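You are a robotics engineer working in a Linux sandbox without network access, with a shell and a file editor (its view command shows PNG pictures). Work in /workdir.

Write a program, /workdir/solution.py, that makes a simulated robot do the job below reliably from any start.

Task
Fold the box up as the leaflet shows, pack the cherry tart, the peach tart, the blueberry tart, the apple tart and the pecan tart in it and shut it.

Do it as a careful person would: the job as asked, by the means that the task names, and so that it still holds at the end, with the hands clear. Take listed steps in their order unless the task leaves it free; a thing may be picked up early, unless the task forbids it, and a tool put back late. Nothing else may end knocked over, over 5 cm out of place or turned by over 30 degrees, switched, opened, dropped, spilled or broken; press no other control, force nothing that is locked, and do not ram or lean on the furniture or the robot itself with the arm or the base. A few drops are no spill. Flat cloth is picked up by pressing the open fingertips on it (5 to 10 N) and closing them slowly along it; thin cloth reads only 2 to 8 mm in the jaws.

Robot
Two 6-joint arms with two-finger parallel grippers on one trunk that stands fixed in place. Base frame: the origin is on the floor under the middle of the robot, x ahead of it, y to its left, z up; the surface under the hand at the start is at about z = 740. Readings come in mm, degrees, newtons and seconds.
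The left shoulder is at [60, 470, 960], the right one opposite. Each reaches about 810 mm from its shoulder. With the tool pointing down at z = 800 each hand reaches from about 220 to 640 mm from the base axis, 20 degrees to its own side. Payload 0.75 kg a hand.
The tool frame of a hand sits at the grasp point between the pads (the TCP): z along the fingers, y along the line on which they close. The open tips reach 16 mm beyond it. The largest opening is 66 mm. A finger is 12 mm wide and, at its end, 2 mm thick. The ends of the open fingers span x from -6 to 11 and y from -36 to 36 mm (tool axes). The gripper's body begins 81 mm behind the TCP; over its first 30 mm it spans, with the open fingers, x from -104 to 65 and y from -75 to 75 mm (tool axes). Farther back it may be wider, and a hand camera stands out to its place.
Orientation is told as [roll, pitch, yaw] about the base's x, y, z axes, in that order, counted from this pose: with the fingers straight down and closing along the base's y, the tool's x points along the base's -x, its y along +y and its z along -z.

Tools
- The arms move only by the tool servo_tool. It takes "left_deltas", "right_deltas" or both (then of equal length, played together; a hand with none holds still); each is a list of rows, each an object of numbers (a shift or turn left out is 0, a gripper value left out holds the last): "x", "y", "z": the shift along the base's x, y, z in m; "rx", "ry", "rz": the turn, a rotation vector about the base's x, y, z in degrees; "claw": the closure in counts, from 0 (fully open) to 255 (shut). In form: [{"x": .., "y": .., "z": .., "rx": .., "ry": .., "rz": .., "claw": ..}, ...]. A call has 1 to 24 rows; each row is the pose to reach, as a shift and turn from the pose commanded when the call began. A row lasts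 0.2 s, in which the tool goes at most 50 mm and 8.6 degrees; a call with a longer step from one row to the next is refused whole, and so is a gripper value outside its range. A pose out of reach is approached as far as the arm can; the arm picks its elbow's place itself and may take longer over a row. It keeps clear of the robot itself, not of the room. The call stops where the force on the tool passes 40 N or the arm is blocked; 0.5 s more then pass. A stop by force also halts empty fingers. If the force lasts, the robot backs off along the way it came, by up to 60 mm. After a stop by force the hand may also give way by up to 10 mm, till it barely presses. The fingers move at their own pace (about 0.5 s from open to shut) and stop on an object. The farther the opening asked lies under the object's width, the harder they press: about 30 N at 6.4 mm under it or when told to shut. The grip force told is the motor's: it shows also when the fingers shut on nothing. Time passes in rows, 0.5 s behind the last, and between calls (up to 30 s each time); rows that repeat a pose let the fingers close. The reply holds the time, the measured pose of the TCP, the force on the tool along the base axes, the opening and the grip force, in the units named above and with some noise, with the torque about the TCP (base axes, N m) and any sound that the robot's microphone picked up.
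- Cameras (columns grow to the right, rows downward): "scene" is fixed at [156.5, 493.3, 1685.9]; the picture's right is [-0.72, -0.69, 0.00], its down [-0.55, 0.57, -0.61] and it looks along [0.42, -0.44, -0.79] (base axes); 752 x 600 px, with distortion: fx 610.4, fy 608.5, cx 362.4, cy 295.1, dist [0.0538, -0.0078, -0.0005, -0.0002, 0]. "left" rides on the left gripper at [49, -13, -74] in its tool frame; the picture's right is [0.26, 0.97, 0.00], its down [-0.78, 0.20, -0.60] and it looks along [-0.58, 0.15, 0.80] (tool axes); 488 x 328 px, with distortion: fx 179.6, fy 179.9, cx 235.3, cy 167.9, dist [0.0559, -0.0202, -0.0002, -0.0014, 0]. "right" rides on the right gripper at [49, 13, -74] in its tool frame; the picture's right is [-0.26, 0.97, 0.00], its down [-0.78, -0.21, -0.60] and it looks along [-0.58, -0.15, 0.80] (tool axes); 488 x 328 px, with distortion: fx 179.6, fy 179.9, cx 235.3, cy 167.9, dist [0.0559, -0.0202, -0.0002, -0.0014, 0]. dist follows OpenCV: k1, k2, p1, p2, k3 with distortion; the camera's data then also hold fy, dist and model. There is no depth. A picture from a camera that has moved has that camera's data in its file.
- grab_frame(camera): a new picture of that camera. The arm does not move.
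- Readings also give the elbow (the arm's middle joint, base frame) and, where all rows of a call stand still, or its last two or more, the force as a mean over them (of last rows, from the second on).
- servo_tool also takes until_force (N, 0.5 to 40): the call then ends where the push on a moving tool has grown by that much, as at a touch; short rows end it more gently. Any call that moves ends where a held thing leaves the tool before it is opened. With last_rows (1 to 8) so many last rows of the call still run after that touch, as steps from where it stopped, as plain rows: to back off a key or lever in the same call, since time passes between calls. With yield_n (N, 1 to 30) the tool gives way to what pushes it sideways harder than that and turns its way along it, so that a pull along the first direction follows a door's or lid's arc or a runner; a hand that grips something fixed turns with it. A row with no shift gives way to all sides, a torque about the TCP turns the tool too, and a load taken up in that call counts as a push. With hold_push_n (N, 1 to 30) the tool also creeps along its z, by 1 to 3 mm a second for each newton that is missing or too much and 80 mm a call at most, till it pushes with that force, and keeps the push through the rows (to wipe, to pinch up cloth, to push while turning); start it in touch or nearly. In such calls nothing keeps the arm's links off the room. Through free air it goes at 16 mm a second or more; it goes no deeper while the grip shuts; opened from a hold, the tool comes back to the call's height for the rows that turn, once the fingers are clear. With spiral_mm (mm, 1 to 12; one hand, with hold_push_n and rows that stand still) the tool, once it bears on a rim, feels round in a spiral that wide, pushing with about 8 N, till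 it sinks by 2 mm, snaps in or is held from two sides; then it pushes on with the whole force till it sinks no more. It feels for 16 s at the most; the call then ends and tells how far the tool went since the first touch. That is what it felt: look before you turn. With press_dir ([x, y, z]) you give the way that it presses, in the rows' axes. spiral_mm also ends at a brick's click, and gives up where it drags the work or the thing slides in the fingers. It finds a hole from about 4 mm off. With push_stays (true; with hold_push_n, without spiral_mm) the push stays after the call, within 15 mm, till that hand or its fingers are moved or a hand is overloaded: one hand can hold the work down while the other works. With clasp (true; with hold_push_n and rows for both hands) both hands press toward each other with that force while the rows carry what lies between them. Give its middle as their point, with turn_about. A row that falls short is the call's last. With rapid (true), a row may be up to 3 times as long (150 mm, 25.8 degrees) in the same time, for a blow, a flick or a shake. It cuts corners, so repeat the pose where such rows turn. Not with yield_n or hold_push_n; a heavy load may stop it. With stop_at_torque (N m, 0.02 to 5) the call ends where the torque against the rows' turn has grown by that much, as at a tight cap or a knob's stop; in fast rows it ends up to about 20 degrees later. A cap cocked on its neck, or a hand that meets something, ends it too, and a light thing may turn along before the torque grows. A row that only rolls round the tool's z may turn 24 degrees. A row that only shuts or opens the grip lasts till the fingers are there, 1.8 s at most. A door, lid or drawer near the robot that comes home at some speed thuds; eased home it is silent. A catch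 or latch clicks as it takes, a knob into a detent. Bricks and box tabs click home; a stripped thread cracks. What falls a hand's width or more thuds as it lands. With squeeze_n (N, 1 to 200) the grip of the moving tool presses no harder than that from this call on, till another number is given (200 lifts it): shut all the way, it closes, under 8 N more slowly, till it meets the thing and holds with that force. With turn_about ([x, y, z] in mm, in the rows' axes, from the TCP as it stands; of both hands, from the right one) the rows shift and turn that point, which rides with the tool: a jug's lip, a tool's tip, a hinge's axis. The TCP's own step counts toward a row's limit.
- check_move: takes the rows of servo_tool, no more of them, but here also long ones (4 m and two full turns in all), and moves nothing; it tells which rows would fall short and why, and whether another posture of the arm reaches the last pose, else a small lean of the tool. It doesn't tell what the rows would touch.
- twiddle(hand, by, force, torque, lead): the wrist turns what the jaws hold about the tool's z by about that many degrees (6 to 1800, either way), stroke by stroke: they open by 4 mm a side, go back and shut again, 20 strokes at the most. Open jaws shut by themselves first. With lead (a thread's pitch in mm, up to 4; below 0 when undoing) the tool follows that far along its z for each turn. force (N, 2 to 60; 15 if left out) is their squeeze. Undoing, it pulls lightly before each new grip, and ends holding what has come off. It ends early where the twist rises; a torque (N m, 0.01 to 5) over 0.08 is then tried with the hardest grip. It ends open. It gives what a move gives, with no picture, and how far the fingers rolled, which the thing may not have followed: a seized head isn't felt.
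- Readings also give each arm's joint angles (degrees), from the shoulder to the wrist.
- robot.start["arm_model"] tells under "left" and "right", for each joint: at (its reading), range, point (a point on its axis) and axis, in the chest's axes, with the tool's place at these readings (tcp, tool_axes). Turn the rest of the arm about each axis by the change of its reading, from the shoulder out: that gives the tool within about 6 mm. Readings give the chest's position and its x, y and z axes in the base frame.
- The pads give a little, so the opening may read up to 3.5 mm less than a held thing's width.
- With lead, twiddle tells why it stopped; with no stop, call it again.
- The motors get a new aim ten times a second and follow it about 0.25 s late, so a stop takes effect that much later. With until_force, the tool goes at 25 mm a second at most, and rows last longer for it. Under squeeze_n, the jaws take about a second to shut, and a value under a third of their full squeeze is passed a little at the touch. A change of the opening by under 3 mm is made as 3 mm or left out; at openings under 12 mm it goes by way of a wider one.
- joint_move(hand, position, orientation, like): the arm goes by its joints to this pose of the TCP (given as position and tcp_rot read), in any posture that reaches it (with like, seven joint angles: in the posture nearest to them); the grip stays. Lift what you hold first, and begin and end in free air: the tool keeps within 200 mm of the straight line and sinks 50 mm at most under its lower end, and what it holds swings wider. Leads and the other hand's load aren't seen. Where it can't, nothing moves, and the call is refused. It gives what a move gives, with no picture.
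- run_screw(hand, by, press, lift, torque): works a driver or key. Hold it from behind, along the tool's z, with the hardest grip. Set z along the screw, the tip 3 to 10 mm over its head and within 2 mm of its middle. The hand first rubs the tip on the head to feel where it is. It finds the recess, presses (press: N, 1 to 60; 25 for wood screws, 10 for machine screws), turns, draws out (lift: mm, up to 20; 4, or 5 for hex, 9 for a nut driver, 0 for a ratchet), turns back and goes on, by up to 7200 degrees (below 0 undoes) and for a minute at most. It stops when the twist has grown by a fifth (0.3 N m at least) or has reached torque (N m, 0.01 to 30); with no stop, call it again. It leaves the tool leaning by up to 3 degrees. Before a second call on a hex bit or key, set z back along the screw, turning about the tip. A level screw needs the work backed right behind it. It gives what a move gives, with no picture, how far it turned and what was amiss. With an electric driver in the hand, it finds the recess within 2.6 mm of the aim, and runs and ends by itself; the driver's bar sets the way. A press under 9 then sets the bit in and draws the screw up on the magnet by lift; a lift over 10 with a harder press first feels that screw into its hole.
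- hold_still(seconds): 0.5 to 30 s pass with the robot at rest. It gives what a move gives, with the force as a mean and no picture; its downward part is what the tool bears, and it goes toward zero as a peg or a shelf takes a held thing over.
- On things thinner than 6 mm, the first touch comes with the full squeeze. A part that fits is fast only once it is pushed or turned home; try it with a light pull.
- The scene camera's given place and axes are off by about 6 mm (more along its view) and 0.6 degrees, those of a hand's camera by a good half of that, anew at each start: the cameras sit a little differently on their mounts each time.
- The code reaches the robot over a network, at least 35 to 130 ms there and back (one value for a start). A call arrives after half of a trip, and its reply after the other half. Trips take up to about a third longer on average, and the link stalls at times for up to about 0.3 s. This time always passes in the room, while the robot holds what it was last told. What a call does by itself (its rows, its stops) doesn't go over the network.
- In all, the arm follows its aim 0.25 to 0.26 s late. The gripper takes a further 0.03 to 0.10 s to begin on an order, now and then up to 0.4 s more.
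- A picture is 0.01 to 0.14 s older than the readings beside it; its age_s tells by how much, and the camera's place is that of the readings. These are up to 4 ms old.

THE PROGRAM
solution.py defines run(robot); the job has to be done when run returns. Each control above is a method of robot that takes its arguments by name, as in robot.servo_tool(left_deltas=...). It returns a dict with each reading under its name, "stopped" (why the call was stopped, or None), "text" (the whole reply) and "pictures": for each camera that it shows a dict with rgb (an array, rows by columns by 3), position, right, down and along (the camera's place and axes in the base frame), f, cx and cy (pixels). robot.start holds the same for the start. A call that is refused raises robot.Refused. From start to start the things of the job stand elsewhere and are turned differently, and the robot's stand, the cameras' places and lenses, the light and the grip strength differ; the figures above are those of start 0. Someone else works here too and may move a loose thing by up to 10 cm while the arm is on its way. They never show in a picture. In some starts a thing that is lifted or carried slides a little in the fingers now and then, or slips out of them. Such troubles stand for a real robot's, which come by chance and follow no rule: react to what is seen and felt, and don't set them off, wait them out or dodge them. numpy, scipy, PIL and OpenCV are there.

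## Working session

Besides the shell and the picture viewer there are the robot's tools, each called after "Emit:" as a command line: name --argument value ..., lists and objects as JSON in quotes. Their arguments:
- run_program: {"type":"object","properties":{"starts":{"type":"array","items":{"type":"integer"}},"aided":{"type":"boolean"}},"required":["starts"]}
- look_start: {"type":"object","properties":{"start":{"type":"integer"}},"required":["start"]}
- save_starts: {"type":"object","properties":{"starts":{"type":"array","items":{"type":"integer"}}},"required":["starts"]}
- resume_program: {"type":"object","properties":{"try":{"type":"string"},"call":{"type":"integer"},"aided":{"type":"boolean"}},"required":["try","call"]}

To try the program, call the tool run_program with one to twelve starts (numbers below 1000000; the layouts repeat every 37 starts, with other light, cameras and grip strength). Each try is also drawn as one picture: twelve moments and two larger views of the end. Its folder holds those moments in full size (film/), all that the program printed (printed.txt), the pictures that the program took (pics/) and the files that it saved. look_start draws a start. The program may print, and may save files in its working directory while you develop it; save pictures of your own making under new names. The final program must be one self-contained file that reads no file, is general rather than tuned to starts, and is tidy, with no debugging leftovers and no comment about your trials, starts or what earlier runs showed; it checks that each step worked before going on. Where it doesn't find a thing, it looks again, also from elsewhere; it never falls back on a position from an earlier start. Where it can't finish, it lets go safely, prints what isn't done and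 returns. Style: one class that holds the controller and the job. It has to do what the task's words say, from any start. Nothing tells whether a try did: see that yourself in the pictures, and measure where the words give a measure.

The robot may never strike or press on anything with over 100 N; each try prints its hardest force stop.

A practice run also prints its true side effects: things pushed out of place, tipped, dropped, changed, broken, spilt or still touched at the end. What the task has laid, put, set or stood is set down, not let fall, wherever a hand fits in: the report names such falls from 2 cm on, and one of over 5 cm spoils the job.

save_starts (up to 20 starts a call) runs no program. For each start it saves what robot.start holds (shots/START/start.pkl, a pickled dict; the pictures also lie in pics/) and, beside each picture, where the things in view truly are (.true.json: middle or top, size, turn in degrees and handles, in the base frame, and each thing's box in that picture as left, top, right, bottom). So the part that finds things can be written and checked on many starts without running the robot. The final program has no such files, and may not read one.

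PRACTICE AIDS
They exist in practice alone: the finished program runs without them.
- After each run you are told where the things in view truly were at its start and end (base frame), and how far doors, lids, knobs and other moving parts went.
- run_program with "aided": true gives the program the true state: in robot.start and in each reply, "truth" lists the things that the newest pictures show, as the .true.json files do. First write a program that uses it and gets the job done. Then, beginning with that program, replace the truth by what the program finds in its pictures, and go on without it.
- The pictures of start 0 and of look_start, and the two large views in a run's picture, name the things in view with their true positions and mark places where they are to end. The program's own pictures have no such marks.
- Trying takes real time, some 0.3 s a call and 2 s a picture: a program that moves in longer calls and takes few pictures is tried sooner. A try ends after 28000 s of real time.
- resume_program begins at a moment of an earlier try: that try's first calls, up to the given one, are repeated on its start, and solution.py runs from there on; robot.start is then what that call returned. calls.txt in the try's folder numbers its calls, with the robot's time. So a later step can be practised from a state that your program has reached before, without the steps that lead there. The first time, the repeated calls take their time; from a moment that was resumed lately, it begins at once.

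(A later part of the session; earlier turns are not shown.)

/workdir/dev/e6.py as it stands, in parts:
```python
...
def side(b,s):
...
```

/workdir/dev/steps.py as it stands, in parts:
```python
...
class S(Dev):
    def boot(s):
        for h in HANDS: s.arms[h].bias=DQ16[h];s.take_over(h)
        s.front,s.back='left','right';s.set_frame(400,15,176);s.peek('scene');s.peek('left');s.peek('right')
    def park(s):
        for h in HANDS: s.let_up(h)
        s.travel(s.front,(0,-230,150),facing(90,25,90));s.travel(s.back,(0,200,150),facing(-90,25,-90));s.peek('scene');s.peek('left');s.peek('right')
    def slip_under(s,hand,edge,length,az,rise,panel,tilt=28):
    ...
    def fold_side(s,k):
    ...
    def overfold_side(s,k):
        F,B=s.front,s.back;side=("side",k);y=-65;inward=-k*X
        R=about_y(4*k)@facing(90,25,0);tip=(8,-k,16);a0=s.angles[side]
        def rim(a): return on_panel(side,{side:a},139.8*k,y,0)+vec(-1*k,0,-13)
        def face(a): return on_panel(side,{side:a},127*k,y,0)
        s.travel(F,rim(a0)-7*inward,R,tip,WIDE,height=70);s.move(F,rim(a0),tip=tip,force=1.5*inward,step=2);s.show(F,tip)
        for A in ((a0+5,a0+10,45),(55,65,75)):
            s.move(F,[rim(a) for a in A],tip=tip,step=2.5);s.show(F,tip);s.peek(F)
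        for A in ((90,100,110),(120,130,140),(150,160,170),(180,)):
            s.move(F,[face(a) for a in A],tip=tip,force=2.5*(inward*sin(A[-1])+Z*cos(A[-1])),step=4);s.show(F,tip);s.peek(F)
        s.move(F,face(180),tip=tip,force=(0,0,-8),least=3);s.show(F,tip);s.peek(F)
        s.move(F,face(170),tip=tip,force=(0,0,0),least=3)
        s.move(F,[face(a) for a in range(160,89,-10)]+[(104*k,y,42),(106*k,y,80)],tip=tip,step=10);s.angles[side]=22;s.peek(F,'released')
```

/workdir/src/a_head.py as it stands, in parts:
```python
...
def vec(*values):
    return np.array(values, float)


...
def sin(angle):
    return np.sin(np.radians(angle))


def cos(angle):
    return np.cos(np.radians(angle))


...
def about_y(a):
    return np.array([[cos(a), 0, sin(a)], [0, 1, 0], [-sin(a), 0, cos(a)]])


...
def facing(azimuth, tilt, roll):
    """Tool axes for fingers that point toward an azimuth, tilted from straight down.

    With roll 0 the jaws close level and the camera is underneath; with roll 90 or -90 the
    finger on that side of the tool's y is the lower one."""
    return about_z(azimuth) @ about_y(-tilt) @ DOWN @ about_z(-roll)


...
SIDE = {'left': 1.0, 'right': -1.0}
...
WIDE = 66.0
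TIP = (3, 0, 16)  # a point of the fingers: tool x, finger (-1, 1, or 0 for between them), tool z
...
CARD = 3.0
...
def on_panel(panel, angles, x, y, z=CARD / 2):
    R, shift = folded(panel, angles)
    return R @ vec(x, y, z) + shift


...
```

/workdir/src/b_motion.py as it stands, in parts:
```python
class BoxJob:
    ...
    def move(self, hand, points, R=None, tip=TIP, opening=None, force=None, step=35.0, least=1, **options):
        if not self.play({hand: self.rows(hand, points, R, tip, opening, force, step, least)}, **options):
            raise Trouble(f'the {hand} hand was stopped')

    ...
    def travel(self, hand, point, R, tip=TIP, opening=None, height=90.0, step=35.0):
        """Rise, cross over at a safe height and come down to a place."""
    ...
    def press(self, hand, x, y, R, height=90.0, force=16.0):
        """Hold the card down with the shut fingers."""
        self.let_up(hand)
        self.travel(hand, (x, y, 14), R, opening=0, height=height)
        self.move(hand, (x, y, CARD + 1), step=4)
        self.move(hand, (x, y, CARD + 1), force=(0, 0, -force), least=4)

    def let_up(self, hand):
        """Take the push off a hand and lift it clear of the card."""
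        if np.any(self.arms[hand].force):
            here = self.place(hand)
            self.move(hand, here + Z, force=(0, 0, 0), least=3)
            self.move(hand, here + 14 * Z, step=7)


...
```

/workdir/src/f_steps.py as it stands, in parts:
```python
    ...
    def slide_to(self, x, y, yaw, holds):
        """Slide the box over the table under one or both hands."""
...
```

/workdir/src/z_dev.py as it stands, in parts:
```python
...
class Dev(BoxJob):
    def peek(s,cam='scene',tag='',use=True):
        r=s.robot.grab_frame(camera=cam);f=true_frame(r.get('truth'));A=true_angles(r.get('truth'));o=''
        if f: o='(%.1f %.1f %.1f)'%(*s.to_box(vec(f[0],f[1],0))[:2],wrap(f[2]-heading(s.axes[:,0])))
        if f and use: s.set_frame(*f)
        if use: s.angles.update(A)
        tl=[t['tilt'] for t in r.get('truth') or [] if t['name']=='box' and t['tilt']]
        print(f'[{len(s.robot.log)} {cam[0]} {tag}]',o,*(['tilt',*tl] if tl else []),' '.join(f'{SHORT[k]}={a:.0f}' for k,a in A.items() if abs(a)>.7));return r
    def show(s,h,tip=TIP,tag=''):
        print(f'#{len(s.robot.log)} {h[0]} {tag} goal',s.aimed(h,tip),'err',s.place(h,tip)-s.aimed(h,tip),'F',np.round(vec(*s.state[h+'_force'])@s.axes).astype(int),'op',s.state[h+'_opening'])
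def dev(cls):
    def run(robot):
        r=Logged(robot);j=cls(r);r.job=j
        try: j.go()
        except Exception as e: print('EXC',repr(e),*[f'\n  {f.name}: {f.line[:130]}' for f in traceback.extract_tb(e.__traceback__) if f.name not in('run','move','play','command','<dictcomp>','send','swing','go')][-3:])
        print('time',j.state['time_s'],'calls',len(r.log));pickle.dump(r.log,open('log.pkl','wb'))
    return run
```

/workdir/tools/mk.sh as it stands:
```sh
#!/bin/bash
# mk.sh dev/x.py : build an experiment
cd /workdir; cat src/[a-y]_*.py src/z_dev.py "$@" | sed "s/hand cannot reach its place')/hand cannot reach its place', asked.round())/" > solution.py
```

Emit:
run_program --starts '[16]' --aided true

```text
start 16: the program ran to its end; ended at 134 s after 99 calls; force stops 0; side effects: tart box is still touched; picture: runs/028_start16/film.png
truly, at the start (base frame, mm): box middle [349.0, 18.0, 741.0], turned 176.0 degrees; cherry tart middle [596.0, -591.0, 760.0], turned 21.0 degrees; box inside top [349.0, 17.0, 743.0], turned 176.0 degrees; peach tart middle [568.0, -506.0, 760.0], turned 61.0 degrees; blueberry tart middle [531.0, -424.0, 760.0], turned 101.0 degrees; apple tart middle [508.0, 412.0, 760.0], turned 141.0 degrees; pecan tart middle [471.0, 499.0, 760.0], turned -179.0 degrees; box front wall middle [357.0, 139.0, 741.0], turned to -0.0 degrees (shut 90.0, open 0.0); box wall top middle [359.0, 166.0, 741.0], turned to -0.0 degrees (shut 90.0, open 0.0); box inner wall middle [361.0, 193.0, 741.0], turned to 0.0 degrees (shut 90.0, open 0.0); box right front ear middle [242.0, 149.0, 741.0], turned to -0.0 degrees (shut 90.0, open 0.0); box right side middle [233.0, 26.0, 741.0], turned to 0.0 degrees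 (shut 90.0, open 0.0); box left front ear middle [472.0, 133.0, 741.0], turned to -0.0 degrees (shut 90.0, open 0.0); box left side middle [464.0, 10.0, 741.0], turned to 0.0 degrees (shut 90.0, open 0.0); box back wall middle [340.0, -102.0, 741.0], turned to -0.0 degrees (shut 90.0, open 0.0); box lid flap middle [325.0, -328.0, 741.0], turned to 0.0 degrees (shut 90.0, open 0.0)
truly, at the end (base frame, mm): box middle [366.0, 26.0, 741.0], turned -159.0 degrees; cherry tart middle [596.0, -591.0, 760.0], turned 21.0 degrees; box inside top [367.0, 24.0, 743.0], turned -159.0 degrees; peach tart middle [568.0, -506.0, 760.0], turned 61.0 degrees; blueberry tart middle [531.0, -424.0, 760.0], turned 101.0 degrees; apple tart middle [508.0, 412.0, 760.0], turned 141.0 degrees; pecan tart middle [471.0, 499.0, 760.0], turned -179.0 degrees; box back wall middle [410.0, -87.0, 741.0], turned to 0.0 degrees (shut 90.0, open 0.0); box right front ear middle [214.0, 98.0, 742.0], turned to 0.0 degrees (shut 90.0, open 0.0); box right side middle [258.0, -16.0, 742.0], turned to 0.1 degrees (shut 90.0, open 0.0); box right back ear middle [302.0, -128.0, 742.0], turned to 0.9 degrees (shut 90.0, open 0.0); box left side middle [463.0, 64.0, 762.0], turned to 57.5 degrees (shut 90.0, open 0.0); box left back ear middle [507.0, -49.0, 762.0], turned to 0.0 degrees (shut 90.0, open 0.0); box front wall middle [322.0, 139.0, 742.0], turned to 0.0 degrees (shut 90.0, open 0.0); box wall top middle [313.0, 164.0, 742.0], turned to 0.5 degrees (shut 90.0, open 0.0); box inner wall middle [303.0, 189.0, 742.0], turned to 0.3 degrees (shut 90.0, open 0.0)
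truly, parts that move: box front wall turns from 90 (shut) to 0 (open) degrees: -0 at the start, -4.4 to -0 on the way, 0 at the end; box wall top turns from 90 (shut) to 0 (open) degrees: -0 at the start, -0 to 3.5 on the way, 0.5 at the end; box inner wall turns from 90 (shut) to 0 (open) degrees: 0 at the start, 0 to 0.3 on the way, 0.3 at the end; box right front ear turns from 90 (shut) to 0 (open) degrees: -0 at the start, -0 to -0 on the way, 0 at the end; box right side turns from 90 (shut) to 0 (open) degrees: 0 at the start, 0 to 0.1 on the way, 0.1 at the end; box left front ear turns from 90 (shut) to 0 (open) degrees: -0 at the start, -0 to 50.3 on the way, 26.7 at the end; box left side turns from 90 (shut) to 0 (open) degrees: 0 at the start, 0 to 101.8 on the way, 57.5 at the end; box back wall turns from 90 (shut) to 0 (open) degrees: -0 at the start, -0 to 0.9 on the way, 0 at the end
```

```bash
cd /workdir && cat $(ls -d runs/*|tail -1)/out.txt
```

```text
[1 s ] (51.5 0.2 0.0) 
[2 l ] (0.0 0.0 0.0) 
[3 r ] (0.0 0.0 0.0) 
[19 r ] (5.3 -0.9 -3.3) 
[20 l ] (0.0 0.0 0.0) 
[26 r ] (0.1 0.1 -0.1) 
#38 l push goal [-113.  -153.2    1.8] err [-1.   0.2  0. ] F [  6 -13   5] op 66.0
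#41 l lift goal [-113.  -146.8   28.4] err [ 8.8 13.1  0.9] F [-1  0 -4] op 65.5
[43 l set] (-0.4 0.6 -0.3) FE-=2
#56 l push goal [-113.  -153.2    1.4] err [-3.   0.4  0.2] F [  1 -11   8] op 66.0
#59 l lift goal [-113.  -146.8   28.1] err [ 9.  11.7 -1.5] F [ 1  0 -4] op 65.7
[61 l set] (0.2 -0.0 -0.0) FE-=16
#62 l under goal [-113.  -141.2    2.4] err [ 0.6 -0.7  0.7] F [ 7 -4  2] op 65.7
#64 l pinch goal [-118.  -120.2   33.3] err [-1.4 -1.4  2.1] F [ 8 -4  4] op 2.0
#65 l rolled goal [ -84.2 -120.2   42.2] err [-2.1 -2.3  2.7] F [-6  1 -2] op 2.2
[66 l ] (-0.2 0.0 0.0) S-=46 FE-=50
[69 l released] (0.0 0.0 0.0) S-=19 FE-=27
#72 l  goal [-136.6  -65.     3. ] err [2.9 3.5 2.1] F [-12   7  -4] op 66.0
#73 l  goal [-125.7  -65.    21.6] err [ 3.6  1.1 -1.3] F [-13   6  -6] op 66.0
[74 l ] (1.8 -0.9 0.6) S-=44 FE-=27
#75 l  goal [-104.4  -65.    34.8] err [ 2.9  1.5 -1.4] F [-12   6  -5] op 66.0
[76 l ] (1.2 -0.5 0.8) S-=75 FE-=27
#77 l  goal [-80.8 -65.   35.4] err [-0.6 -0.8  1.3] F [-14   3  -3] op 66.0
[78 l ] (5.1 -1.5 2.6) S-=95 FE-=27
#79 l  goal [-65.3 -65.   25.5] err [-12.1  -0.6  12.7] F [-16   3   6] op 66.0
[80 l ] (5.7 -1.0 3.1) tilt 1 front=-3 top=2 S-=99 FE-=27
#81 l  goal [-56.8 -65.    9.1] err [-25.1   2.3  24.6] F [-16   2  17] op 66.0
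[82 l ] (2.9 -1.1 1.4) tilt 1 front=-4 top=4 back=1 S-=102 FE-=27
#83 l  goal [-56. -65.   3.] err [-30.7   4.7  28.5] F [-19   7  14] op 66.0
[84 l ] (0.0 0.0 0.0) tilt 1 front=-4 top=3 back=1 S-=101 FE-=27
#85 l  goal [-56. -65.   3.] err [-23.9  -3.2  13.6] F [-16   3  12] op 66.0
[86 l ] (7.4 1.3 4.2) S-=94 FE-=27
[89 l released] (8.9 0.1 6.1) S-=58 FE-=27
[97 r ] (2.0 1.4 0.2) S-=58 FE-=27
   !99 left hand out of reach, approached as far as the arm can: row 2 (row 2: the arm would meet the robot's body; short by 21.0 mm and 1.0 degrees)
EXC Trouble('the left hand was stopped') 
  fold_side: tip=s.slip_under(F,(113*k,-152.2),58.7,90,27,ear) 
  slip_under: s.travel(hand,E-4*inward+11*Z,R,tip,WIDE,height=9 if attempt else 80);s.move(hand,E-4*inward+3.5*Z,tip=tip,step=3) 
  travel: self.move(hand, point, tip=tip, step=step)
time 133.6 calls 99
```

```bash
cd /workdir
python3 - <<'E'
s=open('dev/steps.py').read()
s=s.replace('''        R=about_y(4*k)@facing(90,25,0);''','''        ear=('front ear',k);P=on_panel(ear,{side:s.angles[side]},103*k,-140,CARD)
        s.travel(F,P+vec(0,10,45),facing(90,25,90*SIDE[F]),opening=0,height=70);s.move(F,[P+vec(0,3,15),P],step=5);s.move(F,P,force=(0,0,-3),least=3);s.peek(F,'pressed');s.let_up(F);s.peek(F,'flat')
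        R=about_y(4*k)@facing(90,25,0);''')
open('dev/steps.py','w').write(s)
E
cat > dev/f4.py <<'E'
class E(S):
    def go(s):
        s.boot();s.arms['right'].force=-Z;s.angles.setdefault(('side',-1),20)
        s.overfold_side(-1)
        s.let_up('right');s.slide_to(410,30,184,{'left':(0,-120),'right':(0,150)});s.peek('right');s.peek('left')
        s.fold_side(1)
        s.park()
run=dev(E)
E
tools/mk.sh dev/steps.py dev/f4.py
```

```text
(no output)
```

Emit:
resume_program --try "028_start16" --call 68 --aided true

```text
start 16: the program ran to its end; ended at 272 s after 139 calls; force stops 0; side effects: none; picture: runs/029_start16/film.png
truly, at the start (base frame, mm): box middle [349.0, 18.0, 741.0], turned 176.0 degrees; cherry tart middle [596.0, -591.0, 760.0], turned 21.0 degrees; box inside top [349.0, 17.0, 743.0], turned 176.0 degrees; peach tart middle [568.0, -506.0, 760.0], turned 61.0 degrees; blueberry tart middle [531.0, -424.0, 760.0], turned 101.0 degrees; apple tart middle [508.0, 412.0, 760.0], turned 141.0 degrees; pecan tart middle [471.0, 499.0, 760.0], turned -179.0 degrees; box front wall middle [357.0, 139.0, 741.0], turned to -0.0 degrees (shut 90.0, open 0.0); box wall top middle [359.0, 166.0, 741.0], turned to -0.0 degrees (shut 90.0, open 0.0); box inner wall middle [361.0, 193.0, 741.0], turned to 0.0 degrees (shut 90.0, open 0.0); box right front ear middle [242.0, 149.0, 741.0], turned to -0.0 degrees (shut 90.0, open 0.0); box right side middle [233.0, 26.0, 741.0], turned to 0.0 degrees (shut 90.0, open 0.0); box left front ear middle [472.0, 133.0, 741.0], turned to -0.0 degrees (shut 90.0, open 0.0); box left side middle [464.0, 10.0, 741.0], turned to 0.0 degrees (shut 90.0, open 0.0); box back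 wall middle [340.0, -102.0, 741.0], turned to -0.0 degrees (shut 90.0, open 0.0); box lid flap middle [325.0, -328.0, 741.0], turned to 0.0 degrees (shut 90.0, open 0.0)
truly, at the end (base frame, mm): box middle [402.0, 2.0, 742.0], turned -176.0 degrees; cherry tart middle [596.0, -591.0, 760.0], turned 21.0 degrees; box inside top [402.0, 1.0, 743.0], turned -176.0 degrees; peach tart middle [568.0, -506.0, 760.0], turned 61.0 degrees; blueberry tart middle [531.0, -424.0, 760.0], turned 101.0 degrees; apple tart middle [508.0, 412.0, 760.0], turned 141.0 degrees; pecan tart middle [471.0, 499.0, 760.0], turned -179.0 degrees; box lid middle [416.0, -233.0, 741.0], turned to 0.0 degrees (shut 90.0, open 0.0); box inner wall middle [391.0, 177.0, 742.0], turned to 1.0 degrees (shut 90.0, open 0.0); box back wall middle [409.0, -118.0, 741.0], turned to -0.0 degrees (shut 90.0, open 0.0); box wall top middle [392.0, 150.0, 742.0], turned to 0.1 degrees (shut 90.0, open 0.0); box left back ear middle [508.0, -111.0, 765.0], turned to -10.5 degrees (shut 90.0, open 0.0); box right lid wing middle [311.0, -243.0, 742.0], turned to 0.0 degrees (shut 90.0, open 0.0); box left lid wing middle [522.0, -230.0, 742.0], turned to 0.0 degrees (shut 90.0, open 0.0); box right back ear middle [300.0, -118.0, 766.0], turned to -39.9 degrees (shut 90.0, open 0.0); box front wall middle [394.0, 123.0, 742.0], turned to 0.0 degrees (shut 90.0, open 0.0)
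truly, parts that move: box front wall turns from 90 (shut) to 0 (open) degrees: -0 at the start, -3.3 to 0.2 on the way, 0 at the end; box wall top turns from 90 (shut) to 0 (open) degrees: -0 at the start, -0 to 0.8 on the way, 0.1 at the end; box inner wall turns from 90 (shut) to 0 (open) degrees: 0 at the start, 0 to 1.8 on the way, 1 at the end; box right front ear turns from 90 (shut) to 0 (open) degrees: -0 at the start, -72.5 to 57.3 on the way, -38.1 at the end; box right side turns from 90 (shut) to 0 (open) degrees: 0 at the start, 0 to 160.8 on the way, 90.6 at the end; box left front ear turns from 90 (shut) to 0 (open) degrees: -0 at the start, -28.9 to 50.3 on the way, -3.4 at the end; box left side turns from 90 (shut) to 0 (open) degrees: 0 at the start, 0 to 146.8 on the way, 82.8 at the end; box back wall turns from 90 (shut) to 0 (open) degrees: -0 at the start, -0 to 0.7 on the way, -0 at the end
```

```bash
cd /workdir && cat $(ls -d runs/*|tail -1)/out.txt
```

```text
[1 s ] (1.0 -14.6 6.3) S-=19 FE-=27
[2 l ] (0.0 0.0 0.0) S-=19 FE-=27
[3 r ] (0.0 0.0 0.0) S-=19 FE-=27
[9 l pressed] (0.2 -0.0 -0.0) S-=13 FE-=-1
[12 l flat] (0.0 0.0 0.0) S-=13 FE-=10
#16 l  goal [-137.8  -65.    -1.8] err [1.3 3.6 5.4] F [-13   5  -3] op 66.0
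#17 l  goal [-125.7  -65.    21.6] err [0.9 1.7 0.7] F [-13   6  -4] op 66.0
[18 l ] (1.6 -0.7 0.8) S-=40 FE-=10
#19 l  goal [-104.4  -65.    34.8] err [-0.8  1.7  2.7] F [-12   5  -3] op 66.0
[20 l ] (2.2 -0.5 1.1) S-=69 FE-=10
#21 l  goal [-80.8 -65.   35.4] err [1.6 4.  5. ] F [-12   4  -3] op 66.0
[22 l ] (0.4 -0.4 0.3) front=-2 inner=1 S-=108 FE-=10
#23 l  goal [-65.3 -65.   25.5] err [2.5 4.1 6.5] F [-9  4  1] op 66.0
[24 l ] (0.6 -0.0 0.2) inner=1 S-=134 BE+=1
#25 l  goal [-56.8 -65.    9.1] err [-6.2  5.5 15.9] F [-3 -1 15] op 66.0
[26 l ] (0.0 0.0 0.0) inner=1 S-=142 FE-=-17 BE-=-16 BE+=1
#27 l  goal [-56. -65.   3.] err [-9.1  6.1 18.9] F [-4  0 16] op 66.0
[28 l ] (0.0 0.2 0.1) inner=1 S-=145 FE-=-24 BE-=-23 BE+=1
#29 l  goal [-56. -65.   3.] err [-8.4  6.  17.6] F [-8  4 15] op 66.0
[30 l ] (0.0 0.0 0.0) inner=1 S-=147 FE-=-29 BE-=-28 BE+=1
[33 l released] (0.2 -0.2 0.1) inner=1 S-=83 FE-=-4 BE-=-11 BE+=1
[52 r ] (13.3 22.5 -0.7) inner=1 FE-=-3 BE-=-11 BE+=1
[53 l ] (0.0 0.0 0.0) inner=1 FE-=-3 BE-=-11 BE+=1
[59 r ] (-0.1 -0.1 -0.1) inner=1 S-=83 FE-=-3 BE-=-11 BE+=1
#71 l push goal [ 113.  -153.2    1. ] err [ 1.7  1.  -0.3] F [  3 -11   4] op 66.0
#74 l lift goal [ 113.  -146.8   27.6] err [3.2 3.9 1.1] F [ 0  0 -5] op 66.0
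[76 l set] (-0.1 1.6 0.6) inner=1 S-=83 BE-=-11 FE+=2 BE+=1
#88 l push goal [ 113.  -153.2    1. ] err [-0.2  0.7 -0.1] F [ -1 -11   2] op 66.0
#91 l lift goal [ 113.  -146.8   27.6] err [1.7 1.8 0.5] F [ 0 -4 -3] op 66.0
[93 l set] (0.2 0.6 0.8) inner=1 S-=83 BE-=-10 FE+=8 BE+=1
#94 l under goal [ 113.  -141.2    2. ] err [-0.8 -0.5  0.2] F [ 3 -5  2] op 66.0
#96 l pinch goal [ 118.  -116.7   35.9] err [ 1.4 -0.2  2.6] F [  6 -12  15] op 2.2
#97 l rolled goal [  82.2 -116.7   43.9] err [1.7 0.7 2.8] F [ 6 -4  4] op 2.1
[98 l ] (-0.7 1.7 0.5) inner=1 S-=83 BE-=-10 S+=45 FE+=57 BE+=1
[101 l released] (0.0 0.0 0.0) inner=1 S-=83 BE-=-10 S+=19 FE+=33 BE+=1
[106 l pressed] (0.2 -0.2 -0.2) inner=1 S-=83 BE-=-10 S+=16 FE+=-1 BE+=1
[109 l flat] (0.0 0.0 0.0) inner=1 S-=83 BE-=-10 S+=14 FE+=12 BE+=1
#113 l  goal [137.7 -65.   -1.4] err [-0.8  0.8  1.3] F [ 7 -5  5] op 66.0
#114 l  goal [125.7 -65.   21.6] err [ 1.1  0.5 -1. ] F [ 6  1 -5] op 66.0
[115 l ] (-0.8 -0.1 -0.2) inner=1 S-=83 BE-=-10 S+=42 FE+=12 BE+=1
#116 l  goal [104.4 -65.   34.8] err [0.7 0.5 0.9] F [ 8 -4  2] op 66.0
[117 l ] (-0.6 0.0 -0.4) inner=1 S-=83 BE-=-10 S+=73 FE+=12 BE+=1
#118 l  goal [ 80.8 -65.   35.4] err [-1.7  1.6  2.4] F [11 -7  8] op 66.0
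[119 l ] (-0.2 0.0 0.0) tilt 1 front=-3 top=1 inner=2 S-=83 BE-=-10 S+=111 FE+=12 BE+=1
#120 l  goal [ 65.3 -65.   25.5] err [-1.5  1.   2.9] F [10 -7  7] op 66.0
[121 l ] (-1.0 0.3 -0.5) inner=1 S-=83 BE-=-10 S+=136 FE+=-2 BE+=-3
#122 l  goal [ 56.8 -65.    9.1] err [ 1.5  1.7 10.8] F [ 14 -18  23] op 66.0
[123 l ] (-0.2 0.2 -0.1) inner=1 S-=83 BE-=-10 S+=153 FE+=-48 BE+=-47
#124 l  goal [ 56. -65.   3.] err [ 0.2  1.6 11.8] F [ 10 -17  24] op 66.0
[125 l ] (0.0 0.2 -0.0) inner=1 S-=83 BE-=-10 S+=160 FE+=-72 BE+=-77
#126 l  goal [ 56. -65.   3.] err [ 0.   1.5 11.5] F [ 10 -17  27] op 66.0
[127 l ] (-0.2 0.2 -0.1) inner=1 S-=83 BE-=-10 S+=161 FE+=-72 BE+=-78
[130 l released] (-0.0 -0.2 0.1) inner=1 S-=83 BE-=-10 S+=91 FE+=-38 BE+=-40
[137 s ] (0.4 0.4 0.2) inner=1 BE-=-10 BE+=-40
[138 l ] (0.0 0.0 0.0) inner=1 BE-=-10 BE+=-40
[139 r ] (0.0 0.0 0.0) inner=1 BE-=-10 BE+=-40
time 272.0 calls 139
```

```bash
cd /workdir
python3 - <<'E'
s=open('dev/steps.py').read()
a=s.index("        def rim(a)")
s=s[:a]+'''        def rim(a): return np.maximum(on_panel(side,{side:a},139.8*k,y,0)+vec(-1*k,0,-12),(-999,-999,2))
        def face(a): return on_panel(side,{side:a},127*k,y,0)
        s.travel(F,rim(a0)-7*inward,R,tip,WIDE,height=70);s.move(F,rim(a0),tip=tip,force=1.5*inward,step=2)
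        s.move(F,[rim(a) for a in np.linspace(a0+4,75,9)],tip=tip,step=2.5);s.peek(F)
        s.move(F,[face(a) for a in range(90,151,10)],tip=tip,force=6*(inward*sin(145)+Z*cos(145)),step=4);s.show(F,tip);s.peek(F)
        s.move(F,[face(a) for a in range(140,89,-10)]+[(104*k,y,42),(106*k,y,80)],tip=tip,force=(0,0,0),step=10);s.peek(F,'released')
    def fold_ear(s,hand,k,end):
        ear=('front ear' if end<0 else 'back ear',k);side=('side',k);far=s.axes[0,0]*k>0
        R=about_y(-12*k if far else 0)@facing(-90*end,32 if far else 25,0);tip=(3,-k*end,16)
        def spot(a,r=40): return vec(k*(94-r*sin(a)),end*(93.5+r*cos(a)),16)
        A=np.arange(-35,171,15);P=[spot(a) for a in A]
        s.travel(hand,P[0],R,tip,0,height=75);s.peek(hand)
        s.move(hand,P[:10],tip=tip,opening=[max(110-k*p[0],0) for p in P[:10]],step=8);s.show(hand,tip);s.peek(hand)
        P=[spot(115),spot(130),spot(145),vec(80*k,end*58,16),vec(86*k,end*58,16)]
        s.move(hand,P,tip=tip,opening=[46,36,27,16,8],step=8);s.show(hand,tip);s.peek(hand)
        s.move(hand,vec(90*k,end*58,16),tip=TIP,opening=40,step=8);s.move(hand,vec(85*k,end*75,80),step=15);s.peek(hand,'released')
    def fold_ears(s,end):
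        hand,other=(s.front,s.back) if end<0 else (s.back,s.front)
        s.let_up(hand);s.travel(hand,(0,160*end,110),facing(-90*end,25,0),opening=0,height=110)
        s.press(other,0,-50*end,facing(90*end+15*end,35,90*SIDE[other]),height=90,force=10);s.peek(other)
        for k in (-1,1): s.fold_ear(hand,k,end)
    def fold_front(s):
        F,B=s.front,s.back;low,high=(3,SIDE[F],16),(3,-SIDE[F],16)
        s.let_up(F);s.travel(F,(0,-200,110),facing(90,28,90*SIDE[F]),height=110)
        s.press(B,0,55,facing(-105,30,90*SIDE[B]),height=90);s.peek(B)
        s.slip_under(F,(0,-196.8),100,90,16,'front')
        s.move(F,[on_panel('inner',{'front':a,'top':a/8,'inner':a/8},0,-176,0) for a in range(10,81,10)],tip=low,step=8);s.show(F,low);s.peek(F)
        s.move(F,[on_panel('inner',{'front':92,'top':15,'inner':15},0,-176,0)],tip=low,step=8);s.show(F,low);s.peek(F)
        s.move(F,[(0,-135,85),(0,-160,125)],tip=low,step=12);s.peek(F,'released')
        s.move(F,[(0,-190,125),(0,-185,65)],tip=high,opening=24,step=20)
        s.move(F,[(0,-150,72),(0,-125,81),(0,-100,86)],tip=high,step=8);s.peek(F)
        for A in ((20,40,60),(75,90,105),(120,135,150),(160,170,180)):
            U=[on_panel('inner',{'front':90,'top':a/2,'inner':a/2},0,-183,0) for a in A];T=[28*(1-a/175) for a in A]
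            s.move(F,U,np.array([facing(90,t,90*SIDE[F]) for t in T]),high,[max((u[1]+99)/cos(t),24 if a<90 else 0) for u,t,a in zip(U,T,A)],step=5);s.show(F,high);s.peek(F)
        s.move(F,(0,-93,17),opening=0,least=5);s.show(F);s.peek(F,'pinched');s.peek(B)
        s.move(F,(0,-93,17),opening=30,least=3);s.peek(F,'open');s.move(F,(0,-93,80),step=15);s.peek(F,'released')
'''
open('dev/steps.py','w').write(s)
E
cat > dev/f3.py <<'E'
class E(S):
    def go(s):
        s.boot()
        s.slide_to(415,35,187,{'left':(0,-120),'right':(0,150)});s.peek('right');s.peek('left')
        for k in (-1,1): s.fold_side(k)
        s.fold_ears(-1);s.fold_ears(1)
        s.park()
        s.fold_front()
        s.park()
run=dev(E)
E
tools/mk.sh dev/steps.py dev/f3.py; python3 tools/dry.py 16
```

```text
77 {'zr': 1} let_up : self.move(hand, here + Z, force=(0, 0, 0), least=3)
136 {'zr': 4} let_up : self.move(hand, here + Z, force=(0, 0, 0), least=3)
calls 264 time 341
```

```bash
cd /workdir && ls && wc -l src/* dev/steps.py dev/f3.py && cat tools/mk.sh
```

```text
dev
pics
runs
shots
solution.py
src
start0
tools
v
  175 src/a_head.py
  215 src/b_motion.py
   29 src/f_steps.py
   51 src/z_dev.py
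   74 dev/steps.py
   10 dev/f3.py
  554 total
#!/bin/bash
# mk.sh dev/x.py : build an experiment
cd /workdir; cat src/[a-y]_*.py src/z_dev.py "$@" | sed "s/hand cannot reach its place')/hand cannot reach its place', asked.round())/" > solution.py
```

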